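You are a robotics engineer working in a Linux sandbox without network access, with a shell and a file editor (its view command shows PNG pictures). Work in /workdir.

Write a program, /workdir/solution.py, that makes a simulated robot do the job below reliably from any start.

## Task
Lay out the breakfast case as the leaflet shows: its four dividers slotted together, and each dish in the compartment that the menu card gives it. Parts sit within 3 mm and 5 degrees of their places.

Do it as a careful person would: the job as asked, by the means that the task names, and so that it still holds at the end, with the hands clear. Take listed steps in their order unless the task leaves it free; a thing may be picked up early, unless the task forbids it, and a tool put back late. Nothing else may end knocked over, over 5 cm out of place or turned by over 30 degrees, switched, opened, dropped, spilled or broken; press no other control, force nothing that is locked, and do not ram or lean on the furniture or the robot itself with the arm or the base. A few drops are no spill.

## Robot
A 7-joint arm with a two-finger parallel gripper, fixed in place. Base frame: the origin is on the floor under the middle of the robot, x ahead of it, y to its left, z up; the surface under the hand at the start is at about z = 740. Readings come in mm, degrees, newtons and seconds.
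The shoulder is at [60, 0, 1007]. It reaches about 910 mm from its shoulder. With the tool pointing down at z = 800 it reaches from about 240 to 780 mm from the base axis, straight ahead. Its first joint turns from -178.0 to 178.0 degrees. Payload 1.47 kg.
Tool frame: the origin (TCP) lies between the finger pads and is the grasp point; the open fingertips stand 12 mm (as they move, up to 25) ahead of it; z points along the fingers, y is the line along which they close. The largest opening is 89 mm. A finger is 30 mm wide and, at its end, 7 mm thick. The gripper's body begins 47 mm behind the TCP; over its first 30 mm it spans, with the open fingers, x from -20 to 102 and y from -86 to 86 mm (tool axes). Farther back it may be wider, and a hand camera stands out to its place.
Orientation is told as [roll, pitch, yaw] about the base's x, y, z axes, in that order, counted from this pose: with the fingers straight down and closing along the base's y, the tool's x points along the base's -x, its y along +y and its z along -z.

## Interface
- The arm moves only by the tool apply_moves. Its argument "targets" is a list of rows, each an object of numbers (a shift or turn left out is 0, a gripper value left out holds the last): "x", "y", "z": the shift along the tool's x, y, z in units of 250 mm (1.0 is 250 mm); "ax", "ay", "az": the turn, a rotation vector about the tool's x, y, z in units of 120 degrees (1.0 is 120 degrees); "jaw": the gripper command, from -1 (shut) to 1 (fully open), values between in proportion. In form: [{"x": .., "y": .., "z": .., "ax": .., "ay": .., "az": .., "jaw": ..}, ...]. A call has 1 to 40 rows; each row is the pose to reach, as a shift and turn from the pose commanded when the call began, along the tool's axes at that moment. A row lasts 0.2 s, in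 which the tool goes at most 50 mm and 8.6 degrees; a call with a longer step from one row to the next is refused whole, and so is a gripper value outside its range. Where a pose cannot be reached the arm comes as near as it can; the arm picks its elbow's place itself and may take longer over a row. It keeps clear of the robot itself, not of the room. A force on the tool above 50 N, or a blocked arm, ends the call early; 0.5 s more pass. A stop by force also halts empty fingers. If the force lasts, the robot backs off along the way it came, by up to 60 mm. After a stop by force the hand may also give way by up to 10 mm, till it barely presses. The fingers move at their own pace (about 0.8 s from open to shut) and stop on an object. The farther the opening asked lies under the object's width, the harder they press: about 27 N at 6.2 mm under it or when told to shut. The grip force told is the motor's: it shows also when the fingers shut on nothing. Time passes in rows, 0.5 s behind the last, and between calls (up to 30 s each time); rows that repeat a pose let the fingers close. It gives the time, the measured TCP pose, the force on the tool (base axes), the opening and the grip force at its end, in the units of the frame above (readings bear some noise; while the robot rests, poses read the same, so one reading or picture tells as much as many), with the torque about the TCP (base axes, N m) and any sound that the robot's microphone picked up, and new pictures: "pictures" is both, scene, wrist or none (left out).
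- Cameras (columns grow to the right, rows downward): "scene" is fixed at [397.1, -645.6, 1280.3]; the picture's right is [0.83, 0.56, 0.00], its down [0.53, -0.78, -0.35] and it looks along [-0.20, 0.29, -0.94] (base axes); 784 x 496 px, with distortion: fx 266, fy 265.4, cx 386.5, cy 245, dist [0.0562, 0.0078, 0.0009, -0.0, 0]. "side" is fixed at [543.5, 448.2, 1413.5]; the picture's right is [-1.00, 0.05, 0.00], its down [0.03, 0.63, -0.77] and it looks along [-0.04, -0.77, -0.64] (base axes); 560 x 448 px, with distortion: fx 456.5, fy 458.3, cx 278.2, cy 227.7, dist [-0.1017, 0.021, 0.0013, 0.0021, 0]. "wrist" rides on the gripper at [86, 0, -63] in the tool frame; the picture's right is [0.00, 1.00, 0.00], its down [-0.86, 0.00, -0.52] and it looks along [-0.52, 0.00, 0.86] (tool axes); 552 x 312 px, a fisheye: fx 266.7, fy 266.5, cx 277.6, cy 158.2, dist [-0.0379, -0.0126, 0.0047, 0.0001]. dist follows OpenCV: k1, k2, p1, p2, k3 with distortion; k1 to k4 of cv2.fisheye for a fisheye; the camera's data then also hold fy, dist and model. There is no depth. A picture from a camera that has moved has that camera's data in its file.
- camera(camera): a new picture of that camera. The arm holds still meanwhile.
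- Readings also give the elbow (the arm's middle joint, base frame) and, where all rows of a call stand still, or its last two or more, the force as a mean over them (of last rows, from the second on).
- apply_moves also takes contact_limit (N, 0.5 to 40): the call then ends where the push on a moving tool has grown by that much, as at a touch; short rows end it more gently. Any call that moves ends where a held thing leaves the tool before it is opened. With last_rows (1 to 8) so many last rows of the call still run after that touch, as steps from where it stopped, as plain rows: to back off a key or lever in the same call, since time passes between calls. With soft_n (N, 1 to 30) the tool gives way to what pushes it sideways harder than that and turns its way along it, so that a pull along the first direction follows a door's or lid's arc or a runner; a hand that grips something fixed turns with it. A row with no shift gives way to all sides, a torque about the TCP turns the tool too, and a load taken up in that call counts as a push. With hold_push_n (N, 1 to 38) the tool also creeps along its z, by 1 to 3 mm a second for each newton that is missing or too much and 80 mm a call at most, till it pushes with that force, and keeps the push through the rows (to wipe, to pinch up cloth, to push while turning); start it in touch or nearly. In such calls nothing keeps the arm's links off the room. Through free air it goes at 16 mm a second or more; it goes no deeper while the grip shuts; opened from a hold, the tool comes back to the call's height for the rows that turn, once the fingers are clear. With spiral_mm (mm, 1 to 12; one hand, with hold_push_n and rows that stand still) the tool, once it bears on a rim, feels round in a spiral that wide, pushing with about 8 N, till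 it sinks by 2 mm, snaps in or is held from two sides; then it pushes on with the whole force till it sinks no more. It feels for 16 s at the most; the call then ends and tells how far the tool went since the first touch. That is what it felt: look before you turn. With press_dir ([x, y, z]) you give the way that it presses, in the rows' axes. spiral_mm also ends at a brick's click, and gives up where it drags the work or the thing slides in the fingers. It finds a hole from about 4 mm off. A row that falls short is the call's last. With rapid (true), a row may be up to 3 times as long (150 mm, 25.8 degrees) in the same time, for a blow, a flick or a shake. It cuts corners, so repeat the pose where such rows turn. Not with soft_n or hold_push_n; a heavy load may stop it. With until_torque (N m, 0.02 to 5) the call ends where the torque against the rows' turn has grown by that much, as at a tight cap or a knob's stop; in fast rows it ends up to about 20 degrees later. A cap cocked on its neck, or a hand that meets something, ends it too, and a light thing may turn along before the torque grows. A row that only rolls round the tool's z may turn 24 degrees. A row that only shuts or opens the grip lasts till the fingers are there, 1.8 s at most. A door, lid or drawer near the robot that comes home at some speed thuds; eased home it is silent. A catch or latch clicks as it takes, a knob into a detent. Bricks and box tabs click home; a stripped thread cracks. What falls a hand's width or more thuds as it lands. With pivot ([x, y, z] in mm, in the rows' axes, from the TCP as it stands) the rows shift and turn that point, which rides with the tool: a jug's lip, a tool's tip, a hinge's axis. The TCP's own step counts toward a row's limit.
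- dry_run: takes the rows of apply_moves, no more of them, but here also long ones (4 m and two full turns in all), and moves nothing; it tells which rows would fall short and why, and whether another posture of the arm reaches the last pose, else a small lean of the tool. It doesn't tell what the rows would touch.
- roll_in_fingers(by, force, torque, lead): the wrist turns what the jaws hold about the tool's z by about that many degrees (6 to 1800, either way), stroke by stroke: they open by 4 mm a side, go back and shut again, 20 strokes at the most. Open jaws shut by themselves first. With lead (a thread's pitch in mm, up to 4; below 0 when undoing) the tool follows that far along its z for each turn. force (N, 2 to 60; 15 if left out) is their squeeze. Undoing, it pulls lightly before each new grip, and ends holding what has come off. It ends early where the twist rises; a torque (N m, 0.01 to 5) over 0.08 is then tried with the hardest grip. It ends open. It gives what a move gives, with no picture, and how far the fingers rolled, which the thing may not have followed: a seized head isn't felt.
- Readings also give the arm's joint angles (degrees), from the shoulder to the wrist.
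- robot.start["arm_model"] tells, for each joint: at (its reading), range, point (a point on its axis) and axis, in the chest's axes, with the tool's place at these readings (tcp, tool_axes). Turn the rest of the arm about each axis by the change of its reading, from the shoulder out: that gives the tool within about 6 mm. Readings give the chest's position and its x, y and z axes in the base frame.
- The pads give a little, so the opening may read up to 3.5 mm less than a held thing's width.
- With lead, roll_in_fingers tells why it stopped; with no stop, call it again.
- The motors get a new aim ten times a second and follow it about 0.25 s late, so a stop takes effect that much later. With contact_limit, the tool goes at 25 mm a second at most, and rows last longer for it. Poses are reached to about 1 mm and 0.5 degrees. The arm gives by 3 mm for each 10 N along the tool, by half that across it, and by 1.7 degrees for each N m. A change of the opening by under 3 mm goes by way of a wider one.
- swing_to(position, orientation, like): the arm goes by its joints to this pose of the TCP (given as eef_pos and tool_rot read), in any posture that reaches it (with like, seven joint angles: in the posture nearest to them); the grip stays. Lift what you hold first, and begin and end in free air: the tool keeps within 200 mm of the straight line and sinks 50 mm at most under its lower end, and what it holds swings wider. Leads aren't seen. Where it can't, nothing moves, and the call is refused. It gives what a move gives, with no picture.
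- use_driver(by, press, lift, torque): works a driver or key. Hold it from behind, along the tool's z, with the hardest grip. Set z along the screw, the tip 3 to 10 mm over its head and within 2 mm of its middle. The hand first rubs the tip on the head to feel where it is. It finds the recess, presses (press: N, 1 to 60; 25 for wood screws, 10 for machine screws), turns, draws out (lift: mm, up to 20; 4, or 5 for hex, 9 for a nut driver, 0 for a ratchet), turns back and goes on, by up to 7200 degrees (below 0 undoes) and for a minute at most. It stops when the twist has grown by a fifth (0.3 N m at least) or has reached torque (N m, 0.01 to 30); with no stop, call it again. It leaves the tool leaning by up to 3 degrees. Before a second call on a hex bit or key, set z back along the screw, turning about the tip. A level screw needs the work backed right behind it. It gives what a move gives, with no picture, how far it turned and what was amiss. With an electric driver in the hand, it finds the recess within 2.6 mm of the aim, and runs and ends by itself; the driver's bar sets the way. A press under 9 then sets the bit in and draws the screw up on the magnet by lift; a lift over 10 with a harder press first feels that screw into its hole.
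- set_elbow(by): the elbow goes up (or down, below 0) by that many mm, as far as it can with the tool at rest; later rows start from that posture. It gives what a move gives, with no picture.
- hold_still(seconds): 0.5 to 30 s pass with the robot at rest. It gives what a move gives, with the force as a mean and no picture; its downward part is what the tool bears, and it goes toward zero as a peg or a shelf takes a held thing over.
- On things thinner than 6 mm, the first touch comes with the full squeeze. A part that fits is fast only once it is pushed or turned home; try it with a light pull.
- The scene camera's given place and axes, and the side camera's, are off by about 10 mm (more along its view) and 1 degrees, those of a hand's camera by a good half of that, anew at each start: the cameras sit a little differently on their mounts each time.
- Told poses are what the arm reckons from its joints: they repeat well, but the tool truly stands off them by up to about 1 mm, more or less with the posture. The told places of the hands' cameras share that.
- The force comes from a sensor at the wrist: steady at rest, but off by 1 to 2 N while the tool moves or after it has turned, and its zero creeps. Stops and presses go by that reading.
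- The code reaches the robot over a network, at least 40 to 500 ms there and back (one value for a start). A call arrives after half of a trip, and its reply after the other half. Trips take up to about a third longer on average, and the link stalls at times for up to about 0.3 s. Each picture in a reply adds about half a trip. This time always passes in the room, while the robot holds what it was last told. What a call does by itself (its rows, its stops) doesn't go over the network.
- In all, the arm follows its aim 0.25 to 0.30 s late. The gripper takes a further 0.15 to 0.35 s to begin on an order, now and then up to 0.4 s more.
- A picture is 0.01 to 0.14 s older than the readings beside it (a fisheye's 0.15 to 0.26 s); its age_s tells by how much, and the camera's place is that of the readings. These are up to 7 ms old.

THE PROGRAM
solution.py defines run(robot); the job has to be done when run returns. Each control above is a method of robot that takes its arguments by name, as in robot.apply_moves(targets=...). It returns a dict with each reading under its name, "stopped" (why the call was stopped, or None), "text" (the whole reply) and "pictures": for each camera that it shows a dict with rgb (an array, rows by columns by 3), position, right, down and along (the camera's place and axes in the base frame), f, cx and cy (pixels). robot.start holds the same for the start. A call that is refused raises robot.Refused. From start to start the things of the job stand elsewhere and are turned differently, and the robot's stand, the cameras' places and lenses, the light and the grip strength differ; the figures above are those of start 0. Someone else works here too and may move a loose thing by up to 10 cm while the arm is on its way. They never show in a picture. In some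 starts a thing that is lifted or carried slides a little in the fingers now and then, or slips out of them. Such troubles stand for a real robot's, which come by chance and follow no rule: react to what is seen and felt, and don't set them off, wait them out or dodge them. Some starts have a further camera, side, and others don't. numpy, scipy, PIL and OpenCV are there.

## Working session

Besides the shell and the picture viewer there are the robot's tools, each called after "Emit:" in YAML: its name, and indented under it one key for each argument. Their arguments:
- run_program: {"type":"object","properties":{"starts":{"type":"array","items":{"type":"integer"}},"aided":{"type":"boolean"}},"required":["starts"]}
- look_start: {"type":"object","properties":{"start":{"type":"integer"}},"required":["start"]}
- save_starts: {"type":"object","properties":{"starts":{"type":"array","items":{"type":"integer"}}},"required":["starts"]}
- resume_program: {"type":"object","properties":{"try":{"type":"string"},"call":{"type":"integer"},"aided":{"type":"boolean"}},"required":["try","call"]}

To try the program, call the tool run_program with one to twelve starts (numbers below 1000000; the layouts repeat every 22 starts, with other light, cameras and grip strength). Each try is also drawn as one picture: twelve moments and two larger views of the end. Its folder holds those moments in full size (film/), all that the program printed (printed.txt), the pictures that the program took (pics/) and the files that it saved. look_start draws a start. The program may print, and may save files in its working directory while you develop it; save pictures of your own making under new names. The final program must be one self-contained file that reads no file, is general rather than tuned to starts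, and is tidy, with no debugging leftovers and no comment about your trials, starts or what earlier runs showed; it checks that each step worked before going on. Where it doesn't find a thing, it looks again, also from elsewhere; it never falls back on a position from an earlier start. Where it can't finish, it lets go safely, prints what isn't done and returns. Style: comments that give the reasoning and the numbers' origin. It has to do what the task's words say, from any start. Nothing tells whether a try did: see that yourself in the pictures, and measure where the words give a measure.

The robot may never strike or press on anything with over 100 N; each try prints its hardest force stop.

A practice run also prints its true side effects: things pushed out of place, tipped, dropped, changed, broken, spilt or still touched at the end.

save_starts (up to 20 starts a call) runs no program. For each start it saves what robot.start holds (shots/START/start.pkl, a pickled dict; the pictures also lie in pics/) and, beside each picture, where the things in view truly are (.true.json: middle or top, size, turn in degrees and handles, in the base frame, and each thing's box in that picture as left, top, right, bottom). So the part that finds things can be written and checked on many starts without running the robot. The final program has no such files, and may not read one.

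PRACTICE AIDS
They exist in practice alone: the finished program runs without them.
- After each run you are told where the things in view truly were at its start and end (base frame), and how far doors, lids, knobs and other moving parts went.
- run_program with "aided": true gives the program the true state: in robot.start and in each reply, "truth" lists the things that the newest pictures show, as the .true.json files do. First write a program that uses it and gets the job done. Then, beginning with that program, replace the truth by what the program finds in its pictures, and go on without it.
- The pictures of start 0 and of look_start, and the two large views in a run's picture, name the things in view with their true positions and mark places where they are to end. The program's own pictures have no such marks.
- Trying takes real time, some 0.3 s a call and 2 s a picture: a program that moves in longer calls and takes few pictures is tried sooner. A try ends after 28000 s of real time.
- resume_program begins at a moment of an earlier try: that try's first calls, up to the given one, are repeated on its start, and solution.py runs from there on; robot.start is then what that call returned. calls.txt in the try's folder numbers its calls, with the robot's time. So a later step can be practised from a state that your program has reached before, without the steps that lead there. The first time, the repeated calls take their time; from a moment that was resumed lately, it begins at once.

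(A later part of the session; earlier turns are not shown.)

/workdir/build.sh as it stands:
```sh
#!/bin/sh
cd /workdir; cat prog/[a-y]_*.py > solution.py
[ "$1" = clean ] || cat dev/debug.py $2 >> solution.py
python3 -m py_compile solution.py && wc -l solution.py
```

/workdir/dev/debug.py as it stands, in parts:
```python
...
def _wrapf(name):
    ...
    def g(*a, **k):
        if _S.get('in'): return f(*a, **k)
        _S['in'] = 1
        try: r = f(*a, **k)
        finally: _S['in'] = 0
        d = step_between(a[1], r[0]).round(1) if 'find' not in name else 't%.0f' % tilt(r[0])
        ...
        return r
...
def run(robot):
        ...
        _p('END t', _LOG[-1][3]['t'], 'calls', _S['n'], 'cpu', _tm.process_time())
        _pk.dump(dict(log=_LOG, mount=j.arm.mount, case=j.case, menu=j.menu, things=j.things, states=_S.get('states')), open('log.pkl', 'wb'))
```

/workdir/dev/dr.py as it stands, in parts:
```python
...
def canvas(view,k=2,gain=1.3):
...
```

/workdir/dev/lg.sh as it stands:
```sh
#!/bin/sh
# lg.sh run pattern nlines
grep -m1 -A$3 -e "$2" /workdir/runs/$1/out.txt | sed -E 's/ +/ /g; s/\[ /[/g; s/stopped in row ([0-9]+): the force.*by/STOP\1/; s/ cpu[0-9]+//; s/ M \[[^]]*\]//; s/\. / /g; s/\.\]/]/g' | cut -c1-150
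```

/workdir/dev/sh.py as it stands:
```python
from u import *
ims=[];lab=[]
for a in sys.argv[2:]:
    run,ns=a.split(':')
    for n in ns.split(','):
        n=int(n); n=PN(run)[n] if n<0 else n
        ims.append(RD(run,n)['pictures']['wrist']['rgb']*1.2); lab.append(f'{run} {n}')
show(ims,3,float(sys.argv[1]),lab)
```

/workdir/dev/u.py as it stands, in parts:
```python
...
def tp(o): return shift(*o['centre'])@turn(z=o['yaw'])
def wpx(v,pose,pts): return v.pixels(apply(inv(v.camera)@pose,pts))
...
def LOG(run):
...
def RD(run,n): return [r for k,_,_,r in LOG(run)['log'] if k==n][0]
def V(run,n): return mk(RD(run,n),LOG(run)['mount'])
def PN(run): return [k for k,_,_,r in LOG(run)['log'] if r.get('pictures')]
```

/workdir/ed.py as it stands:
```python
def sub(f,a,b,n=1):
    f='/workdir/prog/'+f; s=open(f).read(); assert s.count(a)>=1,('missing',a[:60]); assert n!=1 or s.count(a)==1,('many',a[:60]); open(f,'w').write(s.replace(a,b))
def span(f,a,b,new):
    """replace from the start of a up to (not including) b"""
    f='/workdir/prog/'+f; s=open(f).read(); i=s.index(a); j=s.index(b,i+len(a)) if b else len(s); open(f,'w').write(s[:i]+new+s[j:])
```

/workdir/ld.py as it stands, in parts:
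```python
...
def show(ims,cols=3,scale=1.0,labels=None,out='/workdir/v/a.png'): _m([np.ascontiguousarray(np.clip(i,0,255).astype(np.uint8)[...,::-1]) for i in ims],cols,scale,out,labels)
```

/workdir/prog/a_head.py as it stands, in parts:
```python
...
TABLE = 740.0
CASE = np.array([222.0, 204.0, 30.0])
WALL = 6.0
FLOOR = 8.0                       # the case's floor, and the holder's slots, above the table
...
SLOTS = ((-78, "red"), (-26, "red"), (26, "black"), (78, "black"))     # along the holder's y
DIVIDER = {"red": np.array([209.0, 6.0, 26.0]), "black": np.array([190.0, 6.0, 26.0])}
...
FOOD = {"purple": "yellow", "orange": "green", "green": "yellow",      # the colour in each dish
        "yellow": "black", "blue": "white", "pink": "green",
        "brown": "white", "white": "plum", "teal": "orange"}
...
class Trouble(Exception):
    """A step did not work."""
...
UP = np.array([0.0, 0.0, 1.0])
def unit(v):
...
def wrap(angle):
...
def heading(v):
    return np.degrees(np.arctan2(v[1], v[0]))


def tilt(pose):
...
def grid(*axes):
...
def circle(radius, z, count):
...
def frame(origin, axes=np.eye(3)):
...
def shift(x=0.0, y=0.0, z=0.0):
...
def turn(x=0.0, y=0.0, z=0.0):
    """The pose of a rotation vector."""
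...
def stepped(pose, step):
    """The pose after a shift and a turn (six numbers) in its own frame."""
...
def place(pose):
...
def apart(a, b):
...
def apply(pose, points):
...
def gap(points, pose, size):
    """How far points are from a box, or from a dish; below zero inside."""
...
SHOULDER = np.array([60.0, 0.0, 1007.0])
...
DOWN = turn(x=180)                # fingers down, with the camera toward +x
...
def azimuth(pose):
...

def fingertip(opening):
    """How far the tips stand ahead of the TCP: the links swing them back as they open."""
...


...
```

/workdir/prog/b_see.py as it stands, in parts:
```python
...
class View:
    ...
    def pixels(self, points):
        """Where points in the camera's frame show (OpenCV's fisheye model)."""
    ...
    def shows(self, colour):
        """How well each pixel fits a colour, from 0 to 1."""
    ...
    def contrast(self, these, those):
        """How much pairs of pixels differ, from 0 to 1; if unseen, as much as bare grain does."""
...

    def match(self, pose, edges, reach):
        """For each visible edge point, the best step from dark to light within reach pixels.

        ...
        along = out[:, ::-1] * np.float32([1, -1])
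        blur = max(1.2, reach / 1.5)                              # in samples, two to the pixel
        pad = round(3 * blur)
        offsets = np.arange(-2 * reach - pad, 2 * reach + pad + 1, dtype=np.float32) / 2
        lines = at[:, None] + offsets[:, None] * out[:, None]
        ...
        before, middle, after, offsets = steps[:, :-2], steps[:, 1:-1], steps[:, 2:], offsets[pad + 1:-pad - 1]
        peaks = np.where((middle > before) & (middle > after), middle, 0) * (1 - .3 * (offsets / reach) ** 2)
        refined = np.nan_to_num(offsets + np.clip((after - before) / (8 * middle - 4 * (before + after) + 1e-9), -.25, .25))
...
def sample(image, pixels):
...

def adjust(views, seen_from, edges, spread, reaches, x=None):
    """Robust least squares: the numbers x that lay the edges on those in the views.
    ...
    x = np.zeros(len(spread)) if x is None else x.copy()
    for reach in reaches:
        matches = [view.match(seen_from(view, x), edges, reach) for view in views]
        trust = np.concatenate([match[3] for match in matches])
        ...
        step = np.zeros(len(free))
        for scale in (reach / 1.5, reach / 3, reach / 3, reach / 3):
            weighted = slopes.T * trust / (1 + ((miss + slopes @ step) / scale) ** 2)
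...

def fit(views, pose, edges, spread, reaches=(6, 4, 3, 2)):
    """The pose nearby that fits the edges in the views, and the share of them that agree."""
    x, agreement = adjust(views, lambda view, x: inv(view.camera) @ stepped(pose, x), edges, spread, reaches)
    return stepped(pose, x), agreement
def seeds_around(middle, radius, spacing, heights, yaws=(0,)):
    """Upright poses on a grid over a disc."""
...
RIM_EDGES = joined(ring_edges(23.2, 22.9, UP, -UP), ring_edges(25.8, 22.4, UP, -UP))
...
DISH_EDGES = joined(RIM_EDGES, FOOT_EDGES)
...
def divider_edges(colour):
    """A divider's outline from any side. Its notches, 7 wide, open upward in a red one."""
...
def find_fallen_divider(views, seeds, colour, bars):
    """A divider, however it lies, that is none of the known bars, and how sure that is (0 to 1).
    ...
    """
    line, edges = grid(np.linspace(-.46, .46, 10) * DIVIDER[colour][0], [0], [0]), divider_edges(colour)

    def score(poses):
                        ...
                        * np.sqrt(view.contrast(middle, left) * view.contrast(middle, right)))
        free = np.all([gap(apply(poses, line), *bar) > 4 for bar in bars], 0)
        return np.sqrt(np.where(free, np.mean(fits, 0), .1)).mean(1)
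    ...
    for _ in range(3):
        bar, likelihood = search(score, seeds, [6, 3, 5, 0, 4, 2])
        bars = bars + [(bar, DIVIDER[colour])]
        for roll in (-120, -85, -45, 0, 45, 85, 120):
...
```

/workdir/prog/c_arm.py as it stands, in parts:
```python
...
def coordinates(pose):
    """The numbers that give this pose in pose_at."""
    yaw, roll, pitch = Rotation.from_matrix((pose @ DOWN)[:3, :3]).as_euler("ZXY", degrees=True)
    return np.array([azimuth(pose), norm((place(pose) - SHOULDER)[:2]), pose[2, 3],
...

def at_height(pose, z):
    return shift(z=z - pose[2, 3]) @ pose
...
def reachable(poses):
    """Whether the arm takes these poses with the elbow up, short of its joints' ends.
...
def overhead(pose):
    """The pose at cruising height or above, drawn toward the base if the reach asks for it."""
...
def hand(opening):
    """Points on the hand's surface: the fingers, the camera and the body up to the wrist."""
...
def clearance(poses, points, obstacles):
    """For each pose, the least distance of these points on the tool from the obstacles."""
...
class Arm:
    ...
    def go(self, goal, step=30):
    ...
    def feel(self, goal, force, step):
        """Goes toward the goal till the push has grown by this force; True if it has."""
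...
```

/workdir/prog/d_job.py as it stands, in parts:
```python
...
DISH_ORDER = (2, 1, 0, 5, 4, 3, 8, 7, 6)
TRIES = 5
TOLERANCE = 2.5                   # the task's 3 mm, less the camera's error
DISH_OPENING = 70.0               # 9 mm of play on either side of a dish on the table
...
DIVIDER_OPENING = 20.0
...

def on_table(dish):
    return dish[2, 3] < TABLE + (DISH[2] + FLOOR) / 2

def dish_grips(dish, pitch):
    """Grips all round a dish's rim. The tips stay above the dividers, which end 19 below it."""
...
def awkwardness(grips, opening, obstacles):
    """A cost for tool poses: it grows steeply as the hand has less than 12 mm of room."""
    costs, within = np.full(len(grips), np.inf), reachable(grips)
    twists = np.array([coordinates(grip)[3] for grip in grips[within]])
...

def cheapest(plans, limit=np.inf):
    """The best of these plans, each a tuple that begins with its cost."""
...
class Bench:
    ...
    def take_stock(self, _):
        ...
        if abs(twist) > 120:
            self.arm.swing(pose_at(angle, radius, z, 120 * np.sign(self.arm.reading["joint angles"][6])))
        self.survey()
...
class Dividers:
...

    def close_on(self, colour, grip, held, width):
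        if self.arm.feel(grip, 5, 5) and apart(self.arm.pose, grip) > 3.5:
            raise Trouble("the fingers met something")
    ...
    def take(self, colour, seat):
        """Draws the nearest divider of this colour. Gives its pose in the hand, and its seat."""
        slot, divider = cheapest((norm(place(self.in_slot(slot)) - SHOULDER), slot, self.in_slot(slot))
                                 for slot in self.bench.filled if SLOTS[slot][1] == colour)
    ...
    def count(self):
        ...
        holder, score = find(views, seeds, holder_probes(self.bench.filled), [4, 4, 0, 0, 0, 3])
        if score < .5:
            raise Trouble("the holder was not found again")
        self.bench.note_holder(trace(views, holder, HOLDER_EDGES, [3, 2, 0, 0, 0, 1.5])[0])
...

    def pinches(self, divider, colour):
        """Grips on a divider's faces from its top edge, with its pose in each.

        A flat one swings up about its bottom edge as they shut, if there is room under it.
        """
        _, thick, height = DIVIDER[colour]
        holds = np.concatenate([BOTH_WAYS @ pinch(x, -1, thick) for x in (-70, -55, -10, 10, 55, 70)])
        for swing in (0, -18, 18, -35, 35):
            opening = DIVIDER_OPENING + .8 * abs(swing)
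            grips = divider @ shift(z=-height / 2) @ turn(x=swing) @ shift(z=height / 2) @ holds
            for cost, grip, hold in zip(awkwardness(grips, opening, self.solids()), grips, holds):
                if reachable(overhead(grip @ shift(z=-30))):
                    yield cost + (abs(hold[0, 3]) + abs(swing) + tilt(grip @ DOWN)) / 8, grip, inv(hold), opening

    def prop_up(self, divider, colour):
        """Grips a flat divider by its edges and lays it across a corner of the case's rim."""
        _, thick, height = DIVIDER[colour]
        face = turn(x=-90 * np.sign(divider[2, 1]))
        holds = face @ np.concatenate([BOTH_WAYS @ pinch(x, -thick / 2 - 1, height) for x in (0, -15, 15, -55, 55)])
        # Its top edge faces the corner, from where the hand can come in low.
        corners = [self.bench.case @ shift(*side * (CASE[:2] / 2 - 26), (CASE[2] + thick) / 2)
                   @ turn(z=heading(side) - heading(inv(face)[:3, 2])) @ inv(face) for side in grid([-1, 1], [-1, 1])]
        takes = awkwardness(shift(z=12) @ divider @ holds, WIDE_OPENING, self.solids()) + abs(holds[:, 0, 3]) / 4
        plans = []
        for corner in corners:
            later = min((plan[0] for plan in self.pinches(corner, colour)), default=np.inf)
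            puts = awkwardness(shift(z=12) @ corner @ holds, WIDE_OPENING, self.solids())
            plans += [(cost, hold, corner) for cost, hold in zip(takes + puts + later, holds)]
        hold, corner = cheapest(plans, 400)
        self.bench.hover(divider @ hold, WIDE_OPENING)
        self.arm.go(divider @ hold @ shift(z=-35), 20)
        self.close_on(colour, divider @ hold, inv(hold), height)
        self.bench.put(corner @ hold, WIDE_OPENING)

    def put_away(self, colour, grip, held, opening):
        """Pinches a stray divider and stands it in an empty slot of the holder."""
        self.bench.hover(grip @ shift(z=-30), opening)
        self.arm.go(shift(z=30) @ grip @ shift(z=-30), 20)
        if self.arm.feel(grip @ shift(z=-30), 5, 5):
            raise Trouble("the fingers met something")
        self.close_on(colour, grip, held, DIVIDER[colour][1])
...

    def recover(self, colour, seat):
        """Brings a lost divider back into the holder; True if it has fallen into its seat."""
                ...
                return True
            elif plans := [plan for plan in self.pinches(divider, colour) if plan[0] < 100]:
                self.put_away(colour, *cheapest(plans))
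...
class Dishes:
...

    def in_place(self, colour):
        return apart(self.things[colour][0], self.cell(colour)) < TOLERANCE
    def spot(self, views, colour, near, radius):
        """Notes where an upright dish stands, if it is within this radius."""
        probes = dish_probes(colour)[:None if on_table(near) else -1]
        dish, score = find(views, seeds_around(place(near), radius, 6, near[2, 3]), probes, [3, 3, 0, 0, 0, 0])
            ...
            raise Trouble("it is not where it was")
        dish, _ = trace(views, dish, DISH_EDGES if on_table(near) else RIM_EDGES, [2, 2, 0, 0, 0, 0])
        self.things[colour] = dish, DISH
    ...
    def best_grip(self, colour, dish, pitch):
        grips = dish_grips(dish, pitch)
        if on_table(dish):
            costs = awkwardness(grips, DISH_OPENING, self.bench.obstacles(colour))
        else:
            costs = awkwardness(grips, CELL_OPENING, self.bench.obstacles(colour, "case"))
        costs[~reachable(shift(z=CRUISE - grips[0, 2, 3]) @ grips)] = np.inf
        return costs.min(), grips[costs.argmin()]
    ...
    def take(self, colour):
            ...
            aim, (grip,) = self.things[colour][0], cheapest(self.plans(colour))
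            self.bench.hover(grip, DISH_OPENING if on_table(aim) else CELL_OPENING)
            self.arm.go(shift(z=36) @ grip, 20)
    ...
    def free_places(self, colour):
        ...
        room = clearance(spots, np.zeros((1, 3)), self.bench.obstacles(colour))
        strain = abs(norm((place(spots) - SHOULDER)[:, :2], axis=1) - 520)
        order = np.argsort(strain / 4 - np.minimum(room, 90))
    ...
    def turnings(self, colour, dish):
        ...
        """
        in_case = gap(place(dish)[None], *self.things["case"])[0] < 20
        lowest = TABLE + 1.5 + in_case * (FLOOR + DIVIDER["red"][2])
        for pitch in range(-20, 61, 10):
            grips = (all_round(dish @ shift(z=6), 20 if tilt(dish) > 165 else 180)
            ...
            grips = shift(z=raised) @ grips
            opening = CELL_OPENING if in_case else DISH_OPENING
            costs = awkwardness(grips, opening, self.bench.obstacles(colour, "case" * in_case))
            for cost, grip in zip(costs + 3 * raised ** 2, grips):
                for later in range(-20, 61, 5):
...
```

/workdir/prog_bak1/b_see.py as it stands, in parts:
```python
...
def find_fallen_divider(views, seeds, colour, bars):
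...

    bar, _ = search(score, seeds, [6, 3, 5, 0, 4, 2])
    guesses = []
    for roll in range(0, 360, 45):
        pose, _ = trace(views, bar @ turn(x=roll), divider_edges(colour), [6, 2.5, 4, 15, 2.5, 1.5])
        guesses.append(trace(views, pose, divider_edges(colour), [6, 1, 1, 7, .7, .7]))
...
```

```bash
cd /workdir; cat > /tmp/e.py <<'E'
from ed import *
sub('a_head.py','np.arctan2(v[1], v[0])','np.arctan2(v[..., 1], v[..., 0])')
span('c_arm.py','    yaw, roll, pitch = Rotation','def at_height','''    yaw, roll, pitch = Rotation.from_matrix((pose @ DOWN)[..., :3, :3]).as_euler("ZXY", degrees=True).T
    return np.array([azimuth(pose), reach(pose), pose[..., 2, 3], wrap(azimuth(pose) - yaw), roll, -pitch])


''')
sub('a_head.py','def fingertip(','''def reach(pose):
    return norm((place(pose) - SHOULDER)[..., :2], axis=-1)


def fingertip(''')
for a,b in (('edges, reach):','edges, span):'),('within reach pixels','within span pixels'),('max(1.2, reach / 1.5)                              #','max(1.2, span / 1.5)                               #'),('-2 * reach - pad, 2 * reach + pad','-2 * span - pad, 2 * span + pad'),('(offsets / reach)','(offsets / span)'),('spread, reaches, x=None','spread, spans, x=None'),('for reach in reaches','for span in spans'),('edges, reach) for','edges, span) for'),('(reach / 1.5, reach / 3, reach / 3, reach / 3)','(span / 1.5, span / 3, span / 3, span / 3)'),('reaches=(6','spans=(6'),('edges, spread, reaches)','edges, spread, spans)')): sub('b_see.py',a,b)
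span('d_job.py','    costs, within = np.full','def cheapest','''    costs, within = np.full(len(grips), np.inf), reachable(grips) & (tilt(grips @ DOWN) < 68)
    if within.any():
        room = clearance(grips[within], hand(opening), obstacles)
        costs[within] = np.maximum(12 - room, 0) ** 2 + (coordinates(grips[within])[3] / 50) ** 2
    return costs


''')
sub('d_job.py','norm(place(self.in_slot(slot)) - SHOULDER)','reach(self.in_slot(slot))')
sub('d_job.py','abs(norm((place(spots) - SHOULDER)[:, :2], axis=1) - 520)','abs(reach(spots) - 520)')
sub('d_job.py','''            opening = CELL_OPENING if in_case else DISH_OPENING
            costs = awkwardness(grips, opening, self.bench.obstacles(colour, "case" * in_case))
''','''            costs = awkwardness(grips, opening, obstacles)
''')
sub('d_job.py','''        in_case = gap(place(dish)[None], *self.things["case"])[0] < 20
        lowest = TABLE + 1.5 + in_case * (FLOOR + DIVIDER["red"][2])
''','''        opening, obstacles = self.surroundings(colour, dish)
        lowest = TABLE + 1.5 + self.in_case(dish) * (FLOOR + DIVIDER["red"][2])
''')
sub('d_job.py','''        if on_table(dish):
            costs = awkwardness(grips, DISH_OPENING, self.bench.obstacles(colour))
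        else:
            costs = awkwardness(grips, CELL_OPENING, self.bench.obstacles(colour, "case"))
''','''        costs = awkwardness(grips, *self.surroundings(colour, dish))
''')
span('d_job.py','def on_table(dish):','def dish_grips','')
sub('d_job.py','''    def in_place(self, colour):''','''    def in_case(self, dish):
        return gap(place(at_height(dish, TABLE))[None], *self.things["case"])[0] < 10

    def surroundings(self, colour, dish):
        """How far the fingers open round a dish there, and what they have to keep off."""
        if self.in_case(dish):
            return CELL_OPENING, self.bench.obstacles(colour, "case")
        return DISH_OPENING, self.bench.obstacles(colour)

    def in_place(self, colour):''')
sub('d_job.py','[:None if on_table(near) else -1]','[:-1 if self.in_case(near) else None]')
sub('d_job.py','DISH_EDGES if on_table(near) else RIM_EDGES','RIM_EDGES if self.in_case(near) else DISH_EDGES')
sub('d_job.py','DISH_OPENING if on_table(aim) else CELL_OPENING','self.surroundings(colour, aim)[0]')
sub('d_job.py','''    def close_on(self, colour, grip, held, width):
        if self.arm.feel(grip, 5, 5) and apart(self.arm.pose, grip) > 3.5:''','''    def close_on(self, colour, grip, held, width, short=3):
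        """Goes to a grip, or to a touch that is at most so far short of it, and shuts the fingers."""
        if self.arm.feel(grip, 5, 4) and apart(self.arm.pose, grip) > short:''')
span('d_job.py','    def pinches(self','    def recover(self, colour, seat)','''    def pinches(self, divider, colour):
        """Grips on a divider's faces from its top edge, with its pose in each and the opening.

        A flat one swings up about its bottom edge as they shut. That takes an end with room under
        it, and fingers that reach right across it, or it is pushed away.
        """
        _, thick, height = DIVIDER[colour]
        for swing in (0, -18, 18, -35, 35):
            points = [*grid([-72, 72], [-11]), *grid([-55, -10, 10, 55] if abs(swing) < 30 else [], [-2.5])]
            holds = np.concatenate([BOTH_WAYS @ pinch(x, z, thick) for x, z in points])
            grips = divider @ shift(z=-height / 2) @ turn(x=swing) @ shift(z=height / 2) @ holds
            opening = 24 + .6 * abs(swing)
            for cost, grip, hold in zip(awkwardness(grips, opening, self.solids()), grips, holds):
                if cost < 90 and reachable(overhead(grip @ shift(z=-35))):
                    yield cost + (abs(hold[0, 3]) + abs(swing) + tilt(grip @ DOWN)) / 8, grip, inv(hold), opening

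    def prop_up(self, divider, colour):
        """Grips a flat divider by its edges and lays it across a corner of the case's rim."""
        _, thick, height = DIVIDER[colour]
        face = turn(x=-90 * np.sign(divider[2, 1]))
        across = unit(np.cross(UP, divider[:3, 0]))
        flat = frame(place(divider), np.column_stack([divider[:3, 0], across, np.cross(divider[:3, 0], across)]))
        # The tips go down to whatever it lies on, or to 4 mm under it.
        holds = np.concatenate([BOTH_WAYS @ pinch(x, -thick / 2 - 4, height) for x in (0, -15, 15, -55, 55)])
        takes = awkwardness(shift(z=15) @ flat @ holds, WIDE_OPENING, self.solids()) + abs(holds[:, 0, 3]) / 4
        plans = []
        for side in grid([-1, 1], [-1, 1]):
            # Its top edge faces the corner, from where the hand can come in low.
            corner = (self.bench.case @ shift(*side * (CASE[:2] / 2 - 26), (CASE[2] + thick) / 2)
                      @ turn(z=heading(side) - heading(face[2])))
            later = min((plan[0] for plan in self.pinches(corner @ inv(face), colour)), default=np.inf)
            puts = awkwardness(shift(z=15) @ corner @ holds, WIDE_OPENING, self.solids())
            plans += [(cost, hold, corner) for cost, hold in zip(takes + puts + later, holds)]
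        hold, corner = cheapest(plans, 400)
        self.bench.hover(flat @ hold, WIDE_OPENING)
        self.arm.go(flat @ hold @ shift(z=-40), 20)
        self.close_on(colour, flat @ hold, inv(face @ hold), height, 9)
        self.bench.put(corner @ hold, WIDE_OPENING)

    def put_away(self, colour, grip, held, opening):
        """Pinches a stray divider and stands it in an empty slot of the holder."""
        before = grip @ shift(z=-35)
        self.bench.hover(before, opening)
        self.arm.go(shift(z=30) @ before, 20)
        if self.arm.feel(before, 5, 5):
            raise Trouble("the fingers met something")
        self.close_on(colour, grip, held, DIVIDER[colour][1])
        # Held by an end, it goes in 10 mm off the middle, so that the fingers pass beside the holder.
        homes = np.concatenate([self.in_slot(slot) @ BOTH_WAYS @ shift(inv(held)[0, 3] / 7) @ inv(held)
                                for slot in range(len(SLOTS))
                                if SLOTS[slot][1] == colour and slot not in self.bench.filled])
        home, = cheapest(zip(awkwardness(shift(z=45) @ homes, DIVIDER_OPENING, self.bench.boards()), homes))
        # It may hang askew: a touch on the holder beside the slot tells how low it has to go.
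        self.bench.hover(home, self.arm.opening)
        self.arm.go(shift(z=45) @ home @ shift(y=12), 15)
        self.arm.feel(shift(z=-5) @ home @ shift(y=12), 3, 3)
        self.lower(at_height(home, self.arm.pose[2, 3] - FLOOR), 14, [(0, 2), (0, -2), (0, 4), (0, -4)], 3)

''')
sub('d_job.py','''            elif plans := [plan for plan in self.pinches(divider, colour) if plan[0] < 100]:''','''            elif plans := list(self.pinches(divider, colour)):''')
sub('d_job.py','''            if score < .5:
                if not elsewhere''','''            if score < .54:
                if not elsewhere''')
sub('d_job.py','TRIES = 5','TRIES = 7')
E
python3 /tmp/e.py
python3 - <<'E'
s=open('/workdir/dev/debug.py').read()
s=s.replace("        _S['in'] = 1\n","        _S['in'] = 1\n        if 'fallen' in name: _S.setdefault('calls', []).append((name, _S['pic'], len(a[0]), a[1].astype(np.float32), *a[2:]))\n").replace("states=_S.get('states')","states=_S.get('states'), calls=_S.get('calls', [])")
open('/workdir/dev/debug.py','w').write(s)
E
cd dev; cat > f7.py <<'E'
from u import *
import u
R='014_start88'; ns=[k for k in PN(R) if k<=78][-4:]; vs=[V(R,n) for n in ns]; case=LOG(R)['case']
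T={tuple(x['centre']):x for n in ns for x in RD(R,n)['truth'] if x['name'].endswith('divider')}; print([(x['centre'],x['tilt'],x['yaw']) for x in T.values()])
ims=[]
for v in vs:
    c=wpx(v,shift(620,-230,780),np.zeros((1,3)))[0]; ims.append(cv2.resize(cv2.getRectSubPix(canvas(v,1),(300,280),tuple(map(float,c))),None,fx=1.25,fy=1.25))
show(ims,4,1)
E
python3 f7.py
```

```text
[([613.0, -350.0, 761.0], 0, -135.0), ([715.0, -119.0, 761.0], 0, -147.0), ([622.0, -224.0, 781.0], 12, -141.0), ([744.0, -162.0, 761.0], 0, -147.0)]
```

View /workdir/v/a.png

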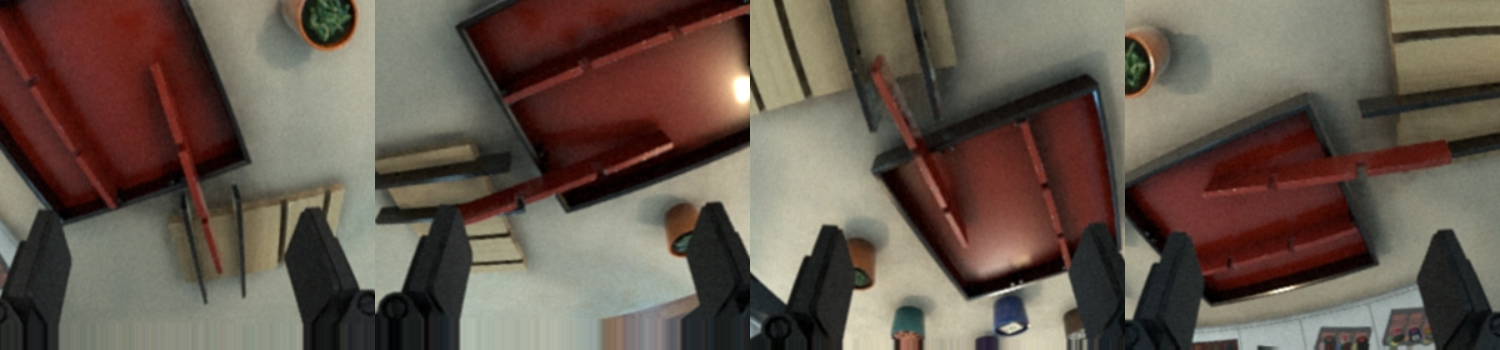

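```bash
cd /workdir; cat > /tmp/e.py <<'E'
from ed import *
sub('b_see.py','''        bar, likelihood = search(score, seeds, [6, 3, 5, 0, 4, 2])
''','''        bar, _ = search(score, seeds, [6, 3, 5, 0, 4, 2])
        slid = grid(range(-60, 61, 8), [0], range(-12, 13, 4), [0], range(-12, 13, 3), [-2, 0, 2])
        bar, likelihood = search(score, stepped(bar, slid), [4, 2, 3, 0, 2, 1])
''')
E
python3 /tmp/e.py; cd dev; cat >> f7.py <<'E'
_s=search; got=[]
def search(*a):
    r=_s(*a); got.append(r); return r
u.search=search
bars=[(case @ shift(*side * (CASE - WALL) / 2), np.where(side, WALL, CASE)) for side in circle(1, 0, 4).round()]+[(tp(x),DIVIDER[x['name'].split()[1]]) for x in T.values() if x['tilt']==0]
p,q=find_fallen_divider(vs,seeds_around(RD(R,57)['eef_pos'],130,9,[746,760,774],range(0,180,5)),'red',bars)
print(place(p),tilt(p),q)
for g in got[:16]: print(place(g[0]).round(),tilt(g[0]).round(),g[0][2,0].round(2),round(g[1],2))
E
python3 f7.py;  OMP_NUM_THREADS=1 python3 f5.py | cut -c1-75
```

```text
[([613.0, -350.0, 761.0], 0, -135.0), ([715.0, -119.0, 761.0], 0, -147.0), ([622.0, -224.0, 781.0], 12, -141.0), ([744.0, -162.0, 761.0], 0, -147.0)]
[ 621.895032   -224.19456707  782.06456817] 11.211933279255284 0.592072773305267
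[ 590. -242.  778.] 11.0 0.2 0.87
[ 591. -242.  782.] 14.0 0.24 0.88
[ 596. -241.  781.] 157.0 0.18 0.51
[ 593. -244.  782.] 162.0 0.18 0.49
[ 578. -235.  784.] 98.0 0.22 0.48
[ 575. -238.  784.] 97.0 0.22 0.54
[ 580. -239.  784.] 61.0 0.25 0.48
[ 580. -237.  784.] 60.0 0.25 0.49
[ 596. -243.  774.] 17.0 0.27 0.54
[ 600. -240.  775.] 18.0 0.28 0.55
[ 590. -240.  780.] 42.0 0.2 0.56
[ 593. -238.  780.] 42.0 0.19 0.57
[ 586. -235.  779.] 70.0 0.2 0.48
[ 578. -241.  778.] 75.0 0.2 0.51
[ 583. -238.  786.] 119.0 0.23 0.48
[ 583. -237.  786.] 123.0 0.24 0.49
1 black t19: bar q0.90 d9 | q0.64 d[-0.  2. -2.] dt142 dy-0 9s [0.43, 0.47,
12 black t90: bar q0.94 d7 | q0.69 d[-0.  1. -1.] dt3 dy-0 9s [0.61, 0.63, 
21 red t90: bar q0.86 d8 | q0.60 d[ 0.  1. -0.] dt-1 dy-0 9s [0.55, 0.54, 0
31 red t7: bar q0.89 d7 | q0.61 d[ 0. -0.  1.] dt0 dy-0 9s [0.52, 0.53, 0.6
32 black t20: bar q0.81 d81 | q0.64 d[-35. -29. -71.] dt50 dy-87 8s [0.7, 0
43 black t91: bar q0.89 d29 | q0.61 d[ 1. -2. -0.] dt11 dy-0 8s [0.57, 0.46
```

```bash
cd /workdir; cat > /tmp/e.py <<'E'
from ed import *
span('b_see.py','''    line, edges = grid(''','''        free = np.all''','''    half, edges = DIVIDER[colour][0] / 2, divider_edges(colour)
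    line = grid(np.r_[-1, -1, np.linspace(-1, 1, 9), 1, 1] * (half - 7), [0], [0])
    beside = np.array([[-14, 4, 0]] * 2 + [[0, 18, 0]] * 9 + [[14, 4, 0]] * 2)      # or beyond its ends

    def score(poses):
        fits = []
        for view in views:
            middle, left, right = (view.pixels(apply(inv(view.camera) @ poses, points))
                                   for points in (line, line + beside, line + beside * [1, -1, 1]))
            fits.append((.3 + .7 * np.nan_to_num(sample(view.shows(colour), middle), nan=1))
                        * np.sqrt(view.contrast(middle, left) * view.contrast(middle, right)))
''')
E
python3 /tmp/e.py; cd dev; python3 f7.py | sed -n 2,4p;  OMP_NUM_THREADS=1 python3 f5.py | cut -c1-66; cd ..; ./build.sh dbg dev/drop2.py
```

```text
[ 551.8598318  -262.51381031  770.91786468] 42.20806152730765 0.4822622898609324
[ 567. -263.  776.] 6.0 0.1 0.85
[ 551. -269.  772.] 10.0 0.17 0.86
1 black t19: bar q0.90 d7 | q0.64 d[ 0.  2. -2.] dt141 dy-0 10s [0
12 black t90: bar q0.93 d8 | q0.69 d[-0.  1. -1.] dt2 dy0 10s [0.6
21 red t90: bar q0.84 d4 | q0.58 d[ 0.  1. -0.] dt-2 dy-0 10s [0.5
31 red t7: bar q0.85 d10 | q0.61 d[1. 0. 1.] dt0 dy-0 10s [0.53, 0
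32 black t20: bar q0.81 d86 | q0.63 d[ 17.  31. -66.] dt48 dy85 8s
43 black t91: bar q0.89 d166 | q0.62 d[-123.  111.  -38.] dt-76 dy
1553 solution.py
```

Emit:
run_program:
  starts: [87,88,89]
  aided: true

```text
start 87: the program ran to its end; ended at 3543 s after 1659 calls; force stops 0; side effects: none; picture: runs/015_start87/film.png
truly, at the start (base frame, mm): black lacquer breakfast case middle [438.0, 96.0, 755.0], turned 7.0 degrees; long red divider middle [444.0, 485.0, 761.0], turned -123.0 degrees; short black divider middle [530.0, 428.0, 761.0], turned -123.0 degrees; long red divider middle [487.0, 456.0, 761.0], turned -123.0 degrees; short black divider middle [574.0, 399.0, 761.0], turned -123.0 degrees; brown dish middle [459.0, -225.0, 762.0], turned 99.0 degrees; white dish middle [624.0, 75.0, 762.0], turned 63.0 degrees; teal dish middle [631.0, -49.0, 762.0], turned 5.0 degrees; yellow dish middle [721.0, -86.0, 762.0], turned -144.0 degrees; blue dish middle [627.0, 192.0, 762.0], turned -153.0 degrees; pink dish middle [352.0, -102.0, 762.0], turned 124.0 degrees; purple dish middle [582.0, -236.0, 762.0], turned -155.0 degrees; orange dish middle [733.0, 101.0, 762.0], turned 101.0 degrees; green dish middle [459.0, -90.0, 762.0], turned 138.0 degrees
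truly, at the end (base frame, mm): black lacquer breakfast case middle [438.0, 96.0, 755.0], turned 7.0 degrees; long red divider middle [435.0, 129.0, 761.0], turned -173.0 degrees; short black divider middle [474.0, 101.0, 761.0], turned -83.0 degrees; long red divider middle [443.0, 63.0, 761.0], turned -173.0 degrees; short black divider middle [403.0, 92.0, 761.0], turned -83.0 degrees; brown dish middle [375.0, 21.0, 770.0], turned -23.0 degrees; white dish middle [624.0, 75.0, 762.0], turned 63.0 degrees; teal dish middle [518.0, 39.0, 770.0], turned -37.0 degrees; yellow dish middle [367.0, 86.0, 770.0], turned 180.0 degrees; blue dish middle [438.0, 95.0, 770.0], turned 147.0 degrees; pink dish middle [509.0, 105.0, 770.0], turned -152.0 degrees; purple dish middle [358.0, 152.0, 770.0], turned 105.0 degrees; orange dish middle [430.0, 161.0, 770.0], turned 119.0 degrees; green dish middle [501.0, 170.0, 770.0], turned 79.0 degrees; menu card middle [894.0, -91.0, 834.0], turned -109.0 degrees; leaflet middle [898.0, 250.0, 873.0], turned -93.0 degrees
front long divider: DROP
right short divider: DROP
green dish: DROP
green dish: it could not be stood up
green dish: it could not be stood up
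green dish: it could not be stood up
green dish: it slipped out of the fingers
purple dish: DROP
purple dish: it is out of reach
purple dish: it slipped out of the fingers
white dish: it did not come between the fingers
white dish: it did not come between the fingers
white dish: it did not come between the fingers
white dish: it did not come between the fingers
white dish: it did not come between the fingers
white dish: it did not come between the fingers
white dish: it did not come between the fingers
brown dish: DROP
white dish: it did not come between the fingers
white dish: it did not come between the fingers
white dish: it did not come between the fingers
white dish: it did not come between the fingers
white dish: it did not come between the fingers
white dish: it did not come between the fingers
white dish: it did not come between the fingers
Not done: white dish

start 88: the program ran to its end; ended at 425 s after 204 calls; force stops 0; side effects: none; picture: runs/015_start88/film.png
truly, at the start (base frame, mm): black lacquer breakfast case middle [590.0, -328.0, 755.0], turned -135.0 degrees; long red divider middle [659.0, -31.0, 761.0], turned -147.0 degrees; short black divider middle [715.0, -119.0, 761.0], turned -147.0 degrees; long red divider middle [687.0, -75.0, 761.0], turned -147.0 degrees; short black divider middle [744.0, -162.0, 761.0], turned -147.0 degrees; brown dish middle [404.0, -551.0, 762.0], turned -64.0 degrees; white dish middle [507.0, -590.0, 762.0], turned -65.0 degrees; teal dish middle [335.0, -289.0, 762.0], turned -97.0 degrees; yellow dish middle [128.0, -558.0, 762.0], turned -108.0 degrees; blue dish middle [412.0, -415.0, 762.0], turned 42.0 degrees; pink dish middle [205.0, -382.0, 762.0], turned -85.0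 degrees; purple dish middle [283.0, -444.0, 762.0], turned 142.0 degrees; orange dish middle [454.0, -190.0, 762.0], turned -150.0 degrees; green dish middle [252.0, -662.0, 762.0], turned 166.0 degrees; divider holder middle [701.0, -97.0, 748.0], turned -147.0 degrees
truly, at the end (base frame, mm): black lacquer breakfast case middle [590.0, -328.0, 755.0], turned -135.0 degrees; long red divider middle [614.0, -350.0, 761.0], turned -135.0 degrees; short black divider middle [718.0, -121.0, 759.0], turned -152.0 degrees; long red divider middle [567.0, -304.0, 761.0], turned -135.0 degrees; short black divider middle [748.0, -169.0, 761.0], turned -148.0 degrees; brown dish middle [404.0, -551.0, 762.0], turned -64.0 degrees; white dish middle [507.0, -590.0, 762.0], turned -65.0 degrees; teal dish middle [335.0, -289.0, 762.0], turned -97.0 degrees; yellow dish middle [128.0, -558.0, 762.0], turned -108.0 degrees; blue dish middle [412.0, -415.0, 762.0], turned 42.0 degrees; pink dish middle [205.0, -382.0, 762.0], turned -85.0 degrees; purple dish middle [283.0, -444.0, 762.0], turned 142.0 degrees; orange dish middle [454.0, -190.0, 762.0], turned -150.0 degrees; green dish middle [252.0, -662.0, 762.0], turned 166.0 degrees; divider holder middle [706.0, -104.0, 748.0], turned -147.0 degrees; leaflet middle [775.0, -552.0, 873.0], turned -137.0 degrees
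back long divider: DROP
right short divider: DROP
right short divider: the fingers met something
right short divider: the fingers met something
right short divider: the fingers met something
right short divider: the fingers met something
right short divider: the fingers met something
right short divider: the fingers met something
Not done: right short divider, left short divider, dishes

start 89: the program ran to its end; ended at 497 s after 225 calls; force stops 0; side effects: none; picture: runs/015_start89/film.png
truly, at the start (base frame, mm): black lacquer breakfast case middle [527.0, 117.0, 755.0], turned -5.0 degrees; long red divider middle [400.0, 383.0, 761.0], turned -101.0 degrees; short black divider middle [502.0, 363.0, 761.0], turned -101.0 degrees; long red divider middle [451.0, 373.0, 761.0], turned -101.0 degrees; short black divider middle [553.0, 353.0, 761.0], turned -101.0 degrees; brown dish middle [586.0, -246.0, 762.0], turned -160.0 degrees; white dish middle [347.0, -167.0, 762.0], turned -30.0 degrees; teal dish middle [362.0, -19.0, 762.0], turned 84.0 degrees; yellow dish middle [695.0, -262.0, 762.0], turned 110.0 degrees; blue dish middle [482.0, -85.0, 762.0], turned -74.0 degrees; pink dish middle [708.0, -147.0, 762.0], turned -91.0 degrees; purple dish middle [497.0, -243.0, 762.0], turned 154.0 degrees; orange dish middle [707.0, -37.0, 762.0], turned 86.0 degrees; green dish middle [629.0, -128.0, 762.0], turned -160.0 degrees; divider holder middle [476.0, 368.0, 748.0], turned -101.0 degrees
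truly, at the end (base frame, mm): black lacquer breakfast case middle [527.0, 117.0, 755.0], turned -5.0 degrees; long red divider middle [530.0, 150.0, 761.0], turned 175.0 degrees; short black divider middle [502.0, 363.0, 761.0], turned -101.0 degrees; long red divider middle [550.0, 243.0, 743.0], turned 177.0 degrees; short black divider middle [550.0, 354.0, 761.0], turned -101.0 degrees; brown dish middle [586.0, -246.0, 762.0], turned -160.0 degrees; white dish middle [347.0, -167.0, 762.0], turned -30.0 degrees; teal dish middle [362.0, -19.0, 762.0], turned 84.0 degrees; yellow dish middle [695.0, -262.0, 762.0], turned 110.0 degrees; blue dish middle [482.0, -85.0, 762.0], turned -74.0 degrees; pink dish middle [708.0, -147.0, 762.0], turned -91.0 degrees; purple dish middle [497.0, -243.0, 762.0], turned 154.0 degrees; orange dish middle [707.0, -37.0, 762.0], turned 86.0 degrees; green dish middle [629.0, -128.0, 762.0], turned -160.0 degrees; divider holder middle [476.0, 368.0, 748.0], turned -101.0 degrees; leaflet middle [874.0, 173.0, 873.0], turned -95.0 degrees
back long divider: it slipped out of the fingers
front long divider: DROP
front long divider: the fingers met something
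front long divider: the fingers met something
front long divider: the fingers met something
front long divider: the fingers met something
front long divider: the fingers met something
front long divider: the fingers met something
Not done: front long divider, right short divider, left short divider, dishes
```

```bash
cd /workdir/dev; python3 sum.py 015
```

```text
015_start87 111111 menu0.52; red#56 slot_in DROP; put_away#79; black#130 slot_in DROP; prop_up#153; put_away#172; green#241 set_down DROP; turn_up#261; turn_up#280; turn_up#298; turn_up#316; turn_up#334; turn_up#352; turn_up#370; green#377 recover it could not be stood up; turn_up#395; turn_up#412; turn_up#431; turn_up#449; turn_up#468; turn_up#486; turn_up#505; green#512 recover it could not be stood up; turn_up#533; turn_up#562; turn_up#581; turn_up#599; turn_up#617; turn_up#635; turn_up#654; green#661 recover it could not be stood up; turn_up#681; turn_up#698; green#703 put SLIP; purple#753 set_down DROP; turn_up#773; purple: #785 t1998 [568.9, -213.6, 930.1] F [0.0, 0.2, -0.1] M [0.03, -0.01, -0.09] w 88.4 OUTOFREACH; purple#785 look_round it is out of reach; purple#803 set_down SLIP; white#938 take it did not come between the fingers; white#989 take it did not come between the fingers; white#1040 take it did not come between the fingers; white#1091 take it did not come between the fingers; white#1142 take it did not come between the fingers; white#1193 take it did not come between the fingers; white#1244 take it did not come between the fingers; brown#1253 set_down DROP; astray ['white'] max179.9; white#1352 take it did not come between the fingers; white#1403 take it did not come between the fingers; white#1454 take it did not come between the fingers; white#1505 take it did not come between the fingers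; white#1556 take it did not come between the fingers; white#1607 take it did not come between the fingers; white#1658 take it did not come between the fingers; t3542 cpu343; TRUE max 183.6 n>3: 1
015_start88 11 menu0.66; red#37 slot_in DROP; black#97 slot_in DROP; black#114 take the fingers met something; black#131 take the fingers met something; black#148 take the fingers met something; black#165 take the fingers met something; black#186 take the fingers met something; black#203 take the fingers met something; t424 cpu23; TRUE max 584.9 n>3: 9
015_start89 1 menu0.68; red#42 slot_in SLIP; red#79 slot_in DROP; prop_up#100; red#103 prop_up the fingers met something; prop_up#124; red#127 prop_up the fingers met something; prop_up#148; red#152 prop_up the fingers met something; prop_up#173; red#176 prop_up the fingers met something; prop_up#196; red#199 prop_up the fingers met something; prop_up#220; red#224 prop_up the fingers met something; t497 cpu80; TRUE max 453.8 n>3: 9
```

```bash
cd /workdir; dev/lg.sh 015_start87 "lay white" 9; dev/lg.sh 015_start87 "turn_up green #261" 22 | grep -v -e "^ find #" -e "^ trace #" ;  dev/lg.sh 015_start87 "turn_up green #298" 30 | grep -v -e "^ find #" -e "^ trace #" | head -8; echo; dev/lg.sh 015_start88 "count #97" 22 | tail -18; echo;  dev/lg.sh 015_start89 "divider #100" 5; cd dev; python3 sh.py .95 015_start87:892,280 015_start88:111 2>&1 | tail -1
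```

```text
lay white #898 [5, 459, 846, 53, 0, 0]
take white #898 [5, 459, 846, 53, 0, 0]
 find #902 [623 74 762] t0 q0.79 white dis err [-0.6 -0.6 0.5] tilt 0
 trace #902 [623 75 762] [-0.6 0.3 0 0 0 0 ] q0.76 white dis err [-1.2 -0.3 0.5] tilt 0
 #904 t2232 [622.7, 74.3, 793.0] F [0.0, -0.1, 0.0] w 70.3 
 find #905 [584 148 762] t0 q0.62 
 trace #905 [583 147 762] [-0.5 -1.4 0 0 0 0 ] q0.42 
 find #909 [624 74 762] t0 q0.89 white dis err [-0.1 -1.4 0.5] tilt 0
 trace #909 [624 74 762] [-0.3 0.6 0 0 0 0 ] q0.79 white dis err [-0.4 -0.8 0.5] tilt 0
 find #913 [623 74 762] t0 q0.79 white dis err [-0.8 -0.6 0.5] tilt 0
turn_up green #261 [11, 412, 930, -128, 0, 0]
 cost 849
 #264 t620 [516.7, 41.5, 797.8] F [-0.2, -0.2, 0.0] w 58.8 
put #265 [5, 459, 798, -104, 0, 0]
 #268 t632 [527.0, -90.5, 793.0] F [-0.1, -0.3, -0.8] w 49.6 stopped in row 13: the force on the tool changed b 
look_round #269 [-11, 476, 793, 0, 0, 5]
 find_fallen_dish #280 [524 -90 765] t87 q0.69 green dis err [-1.1 -0.1 0.5] tilt 87
turn_up green #280 [-18, 425, 930, 128, 0, 0]
 cost 250
 #283 t673 [516.3, -88.1, 775.0] F [-0.4, 0.1, 0.1] w 69.6 
put #284 [-11, 465, 776, 4, 0, 10]
turn_up green #298 [-22, 456, 930, 129, 0, 0]
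 cost 251
 #301 t722 [537.0, -135.0, 775.0] F [1.0, 0.9, -0.1] w 69.9 
put #302 [-16, 496, 775, 1, 0, 10]
 #305 t732 [516.3, -88.1, 775.3] F [-0.2, 0.0, 0.2] w 50.7 stopped in row 15: the force on the tool changed b 
look_round #306 [-11, 464, 775, 0, 0, 10]
 find_fallen_dish #316 [524 -89 765] t87 q0.70 green dis err [-1 -0.8 0.1] tilt 87
turn_up green #316 [-18, 425, 930, 128, 0, 0]


 find_fallen_divider #100 [550 243 744] t89 q0.65 long red err [-0.4 -1.1 0.2] 0.0 tilt 90
prop_up red #100 [33, 492, 930, -129, 0, 0]
 cost 260
 #103 t214 [549.8, 242.7, 793.7] F [-0.3, 0.0, 0.3] w 45.5 STOP4 
 TROUBLE in prop_up the fingers met something
let_go #103 [26, 547, 794, 29, 0, 1]
KeyError: 'wrist'
```

```bash
cd /workdir; grep -n -e DROP -e "filled" runs/015_start88/out.txt | head -4; awk '/DROP/{n++} n==2' runs/015_start88/out.txt | sed -n 7,20p | sed -E 's/ +/ /g' | cut -c1-120; cd dev; python3 - <<'E'
from u import *
f=lambda R,n:[k for k in PN(R) if k<=n][-1]
os.system('python3 sh.py .95 015_start87:905 015_start88:%d 015_start89:%d'%(f('015_start88',114),f('015_start89',97)))
E
```

```text
26:  TROUBLE in slot_in DROP
38:  filled [0, 1, 2, 3]
79:  TROUBLE in slot_in DROP
91:  filled [2, 3]
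 find #109 [ 699. -107. 748.] t0 q0.88 divider h err [ 7.3 -1.1 0. ] -0.9 tilt 0
 trace #109 [ 705. -104. 748.] [-6.9 0.4 0. 0. 0. 0.3] q0.56 divider h err [ 0.4 -0.7 0. ] -0.6 tilt 0
 find #109 [662. -43. 761.] t0 q0.10 
 find #109 [706. -72. 761.] t0 q0.10 divider h err [-17.3 -26.6 13. ] -0.0 tilt 0
 find #109 [ 710. -123. 761.] t0 q0.80 short bla err [ 6.4 -1.7 2. ] 1.1 tilt 90
 find #109 [ 748. -169. 761.] t0 q0.88 short bla err [0.3 0.3 0. ] -0.0 tilt 0
 filled [2, 3]
take black #109 cpu16 [-13, 601, 930, 130, 0, 0]
 cost 671
 find #112 [ 721. -120. 761.] t0 q0.98 short bla err [ 5. -1.2 2. ] -0.2 tilt 90
 trace #112 [ 720. -128. 761.] [-4.5 -7.4 0. 0. 0. 0.2] q0.64 short bla err [ 0.5 -8.6 2. ] 0.1 tilt 90
 #114 t231 [727.6, -124.5, 789.3] F [-0.2, 0.0, 0.4] M [0.03, 0.02, 0.0] w 20.3 stopped in row 7: the force on the tool 
 TROUBLE in take the fingers met something
let_go #114 cpu16 [-11, 679, 789, -39, 0, 10]
```

View /workdir/v/a.png

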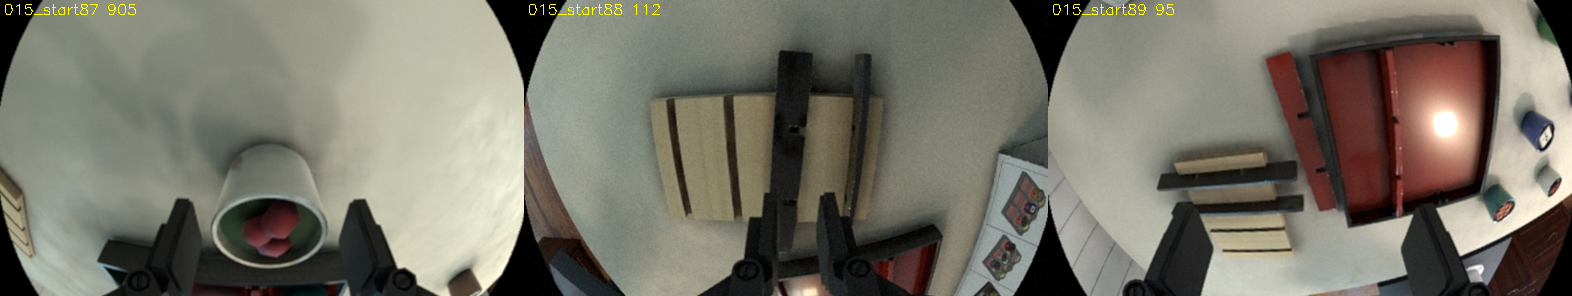

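```bash
cd /workdir/dev; ./lg.sh 015_start87 "turn_up purple #773" 8; ./lg.sh 015_start87 "turn_up green #698" 7; python3 - <<'E'
from u import *
import re
R='015_start87'
for n,name,kw,r in LOG(R)['log']:
    if 773<=n<=786: print(n,name,np.round(r['joint angles']).astype(int),r['text'][:230].replace('\n',' ') if n==785 else '')
A=[];B=[];F=[]
for f in glob.glob('/workdir/runs/01[135]*/out.txt'):
    for l in open(f):
        m=re.search(r'(trace|find) #\d+ \[.* (\d+)\.\] .*q([\d.]+) (\w+) di.*err \[(.*?)\].*tilt 0',l)
        if m and m[4] in FOOD and norm(np.array(m[5].split(),float))<4: (F if m[1]=='find' else A if m[2]=='762' else B if m[2]=='770' else []).append((float(m[3]),m[4],m[2]))
for X in (A,B,F): print(len(X),sorted(X)[:5])
E
```

```text
turn_up purple #773 [-18, 509, 930, -129, 0, 0]
 cost 56
 #776 t1971 [571.2, -211.4, 774.9] F [-0.4, 0.2, -0.1] w 69.9 
put #777 [-22, 554, 775, -109, 0, -20]
 #780 t1986 [539.8, -148.1, 771.6] F [0.3, -0.2, -0.1] w 50.3 stopped in row 16: the force on the tool changed b 
look_round #781 [-17, 502, 772, 30, 0, 60]
 #785 t1998 [568.9, -213.6, 930.1] F [0.0, 0.2, -0.1] w 88.4 OUTOFREACH
 TROUBLE in look_round it is out of reach
let_go #785 [-23, 552, 930, 46, 0, 0]
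turn_up green #698 [-18, 425, 930, 128, 0, 0]
 cost 250
 #701 t1808 [515.8, -87.7, 775.1] F [0.0, 0.1, 0.1] w 69.9 
put #702 [-11, 464, 775, 0, 0, 10]
 #703 t1812 [515.3, -87.4, 864.7] F [-0.3, -0.3, -0.3] w 43.7 stopped in row 5: the held thing left the tool; th 
 TROUBLE in put it slipped out of the fingers
let_go #704 [-11, 464, 865, 0, 0, 10]
lay green #704 [-11, 464, 865, 0, 0, 10]
773 apply_moves [ -29   10   12  112   -2   59 -128] 
774 apply_moves [-19  20   3 111 -28  48 -84] 
775 apply_moves [-19  24   2 112 -31  43 -81] 
776 apply_moves [-18  30   1 112 -34  38 -77] 
777 apply_moves [-18  30   1 112 -34  38 -77] 
778 apply_moves [-19  20   3 111 -28  48 -84] 
779 apply_moves [ 70  68 -68 127 170   3 -88] 
780 apply_moves [ 73  82 -63 127 154   7 -56] 
781 apply_moves [ 73  82 -63 127 154   7 -56] 
782 apply_moves [ 76  66 -72 132 141   3 -60] 
783 apply_moves [-31  30  11  82 174 -68 -47] 
784 apply_moves [-31  30  11  82 174 -68 -47] 
785 apply_moves [ -30   66   42   26  142  -94 -124] t: 1998.1 eef_pos: [568.9, -213.6, 930.1] tool_rot: [-0.2, 0.1, 110.9] wrist_force: [0.0, 0.2, -0.1] moment: [0.03, -0.01, -0.09] gripper_width: 88.4 finger_force: 0.1 joint angles: [-29.6, 66.0, 41.9, 25.6, 142.3, -94.1, -123.7] 
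786 apply_moves [-44  43  32  67 158 -76 -36] 
532 [(0.63, 'pink', '762'), (0.66, 'brown', '762'), (0.66, 'brown', '762'), (0.66, 'brown', '762'), (0.67, 'brown', '762')]
205 [(0.72, 'brown', '770'), (0.74, 'brown', '770'), (0.75, 'brown', '770'), (0.77, 'blue', '770'), (0.77, 'blue', '770')]
878 [(0.63, 'orange', '770'), (0.64, 'orange', '770'), (0.64, 'orange', '770'), (0.65, 'orange', '770'), (0.65, 'orange', '770')]
```

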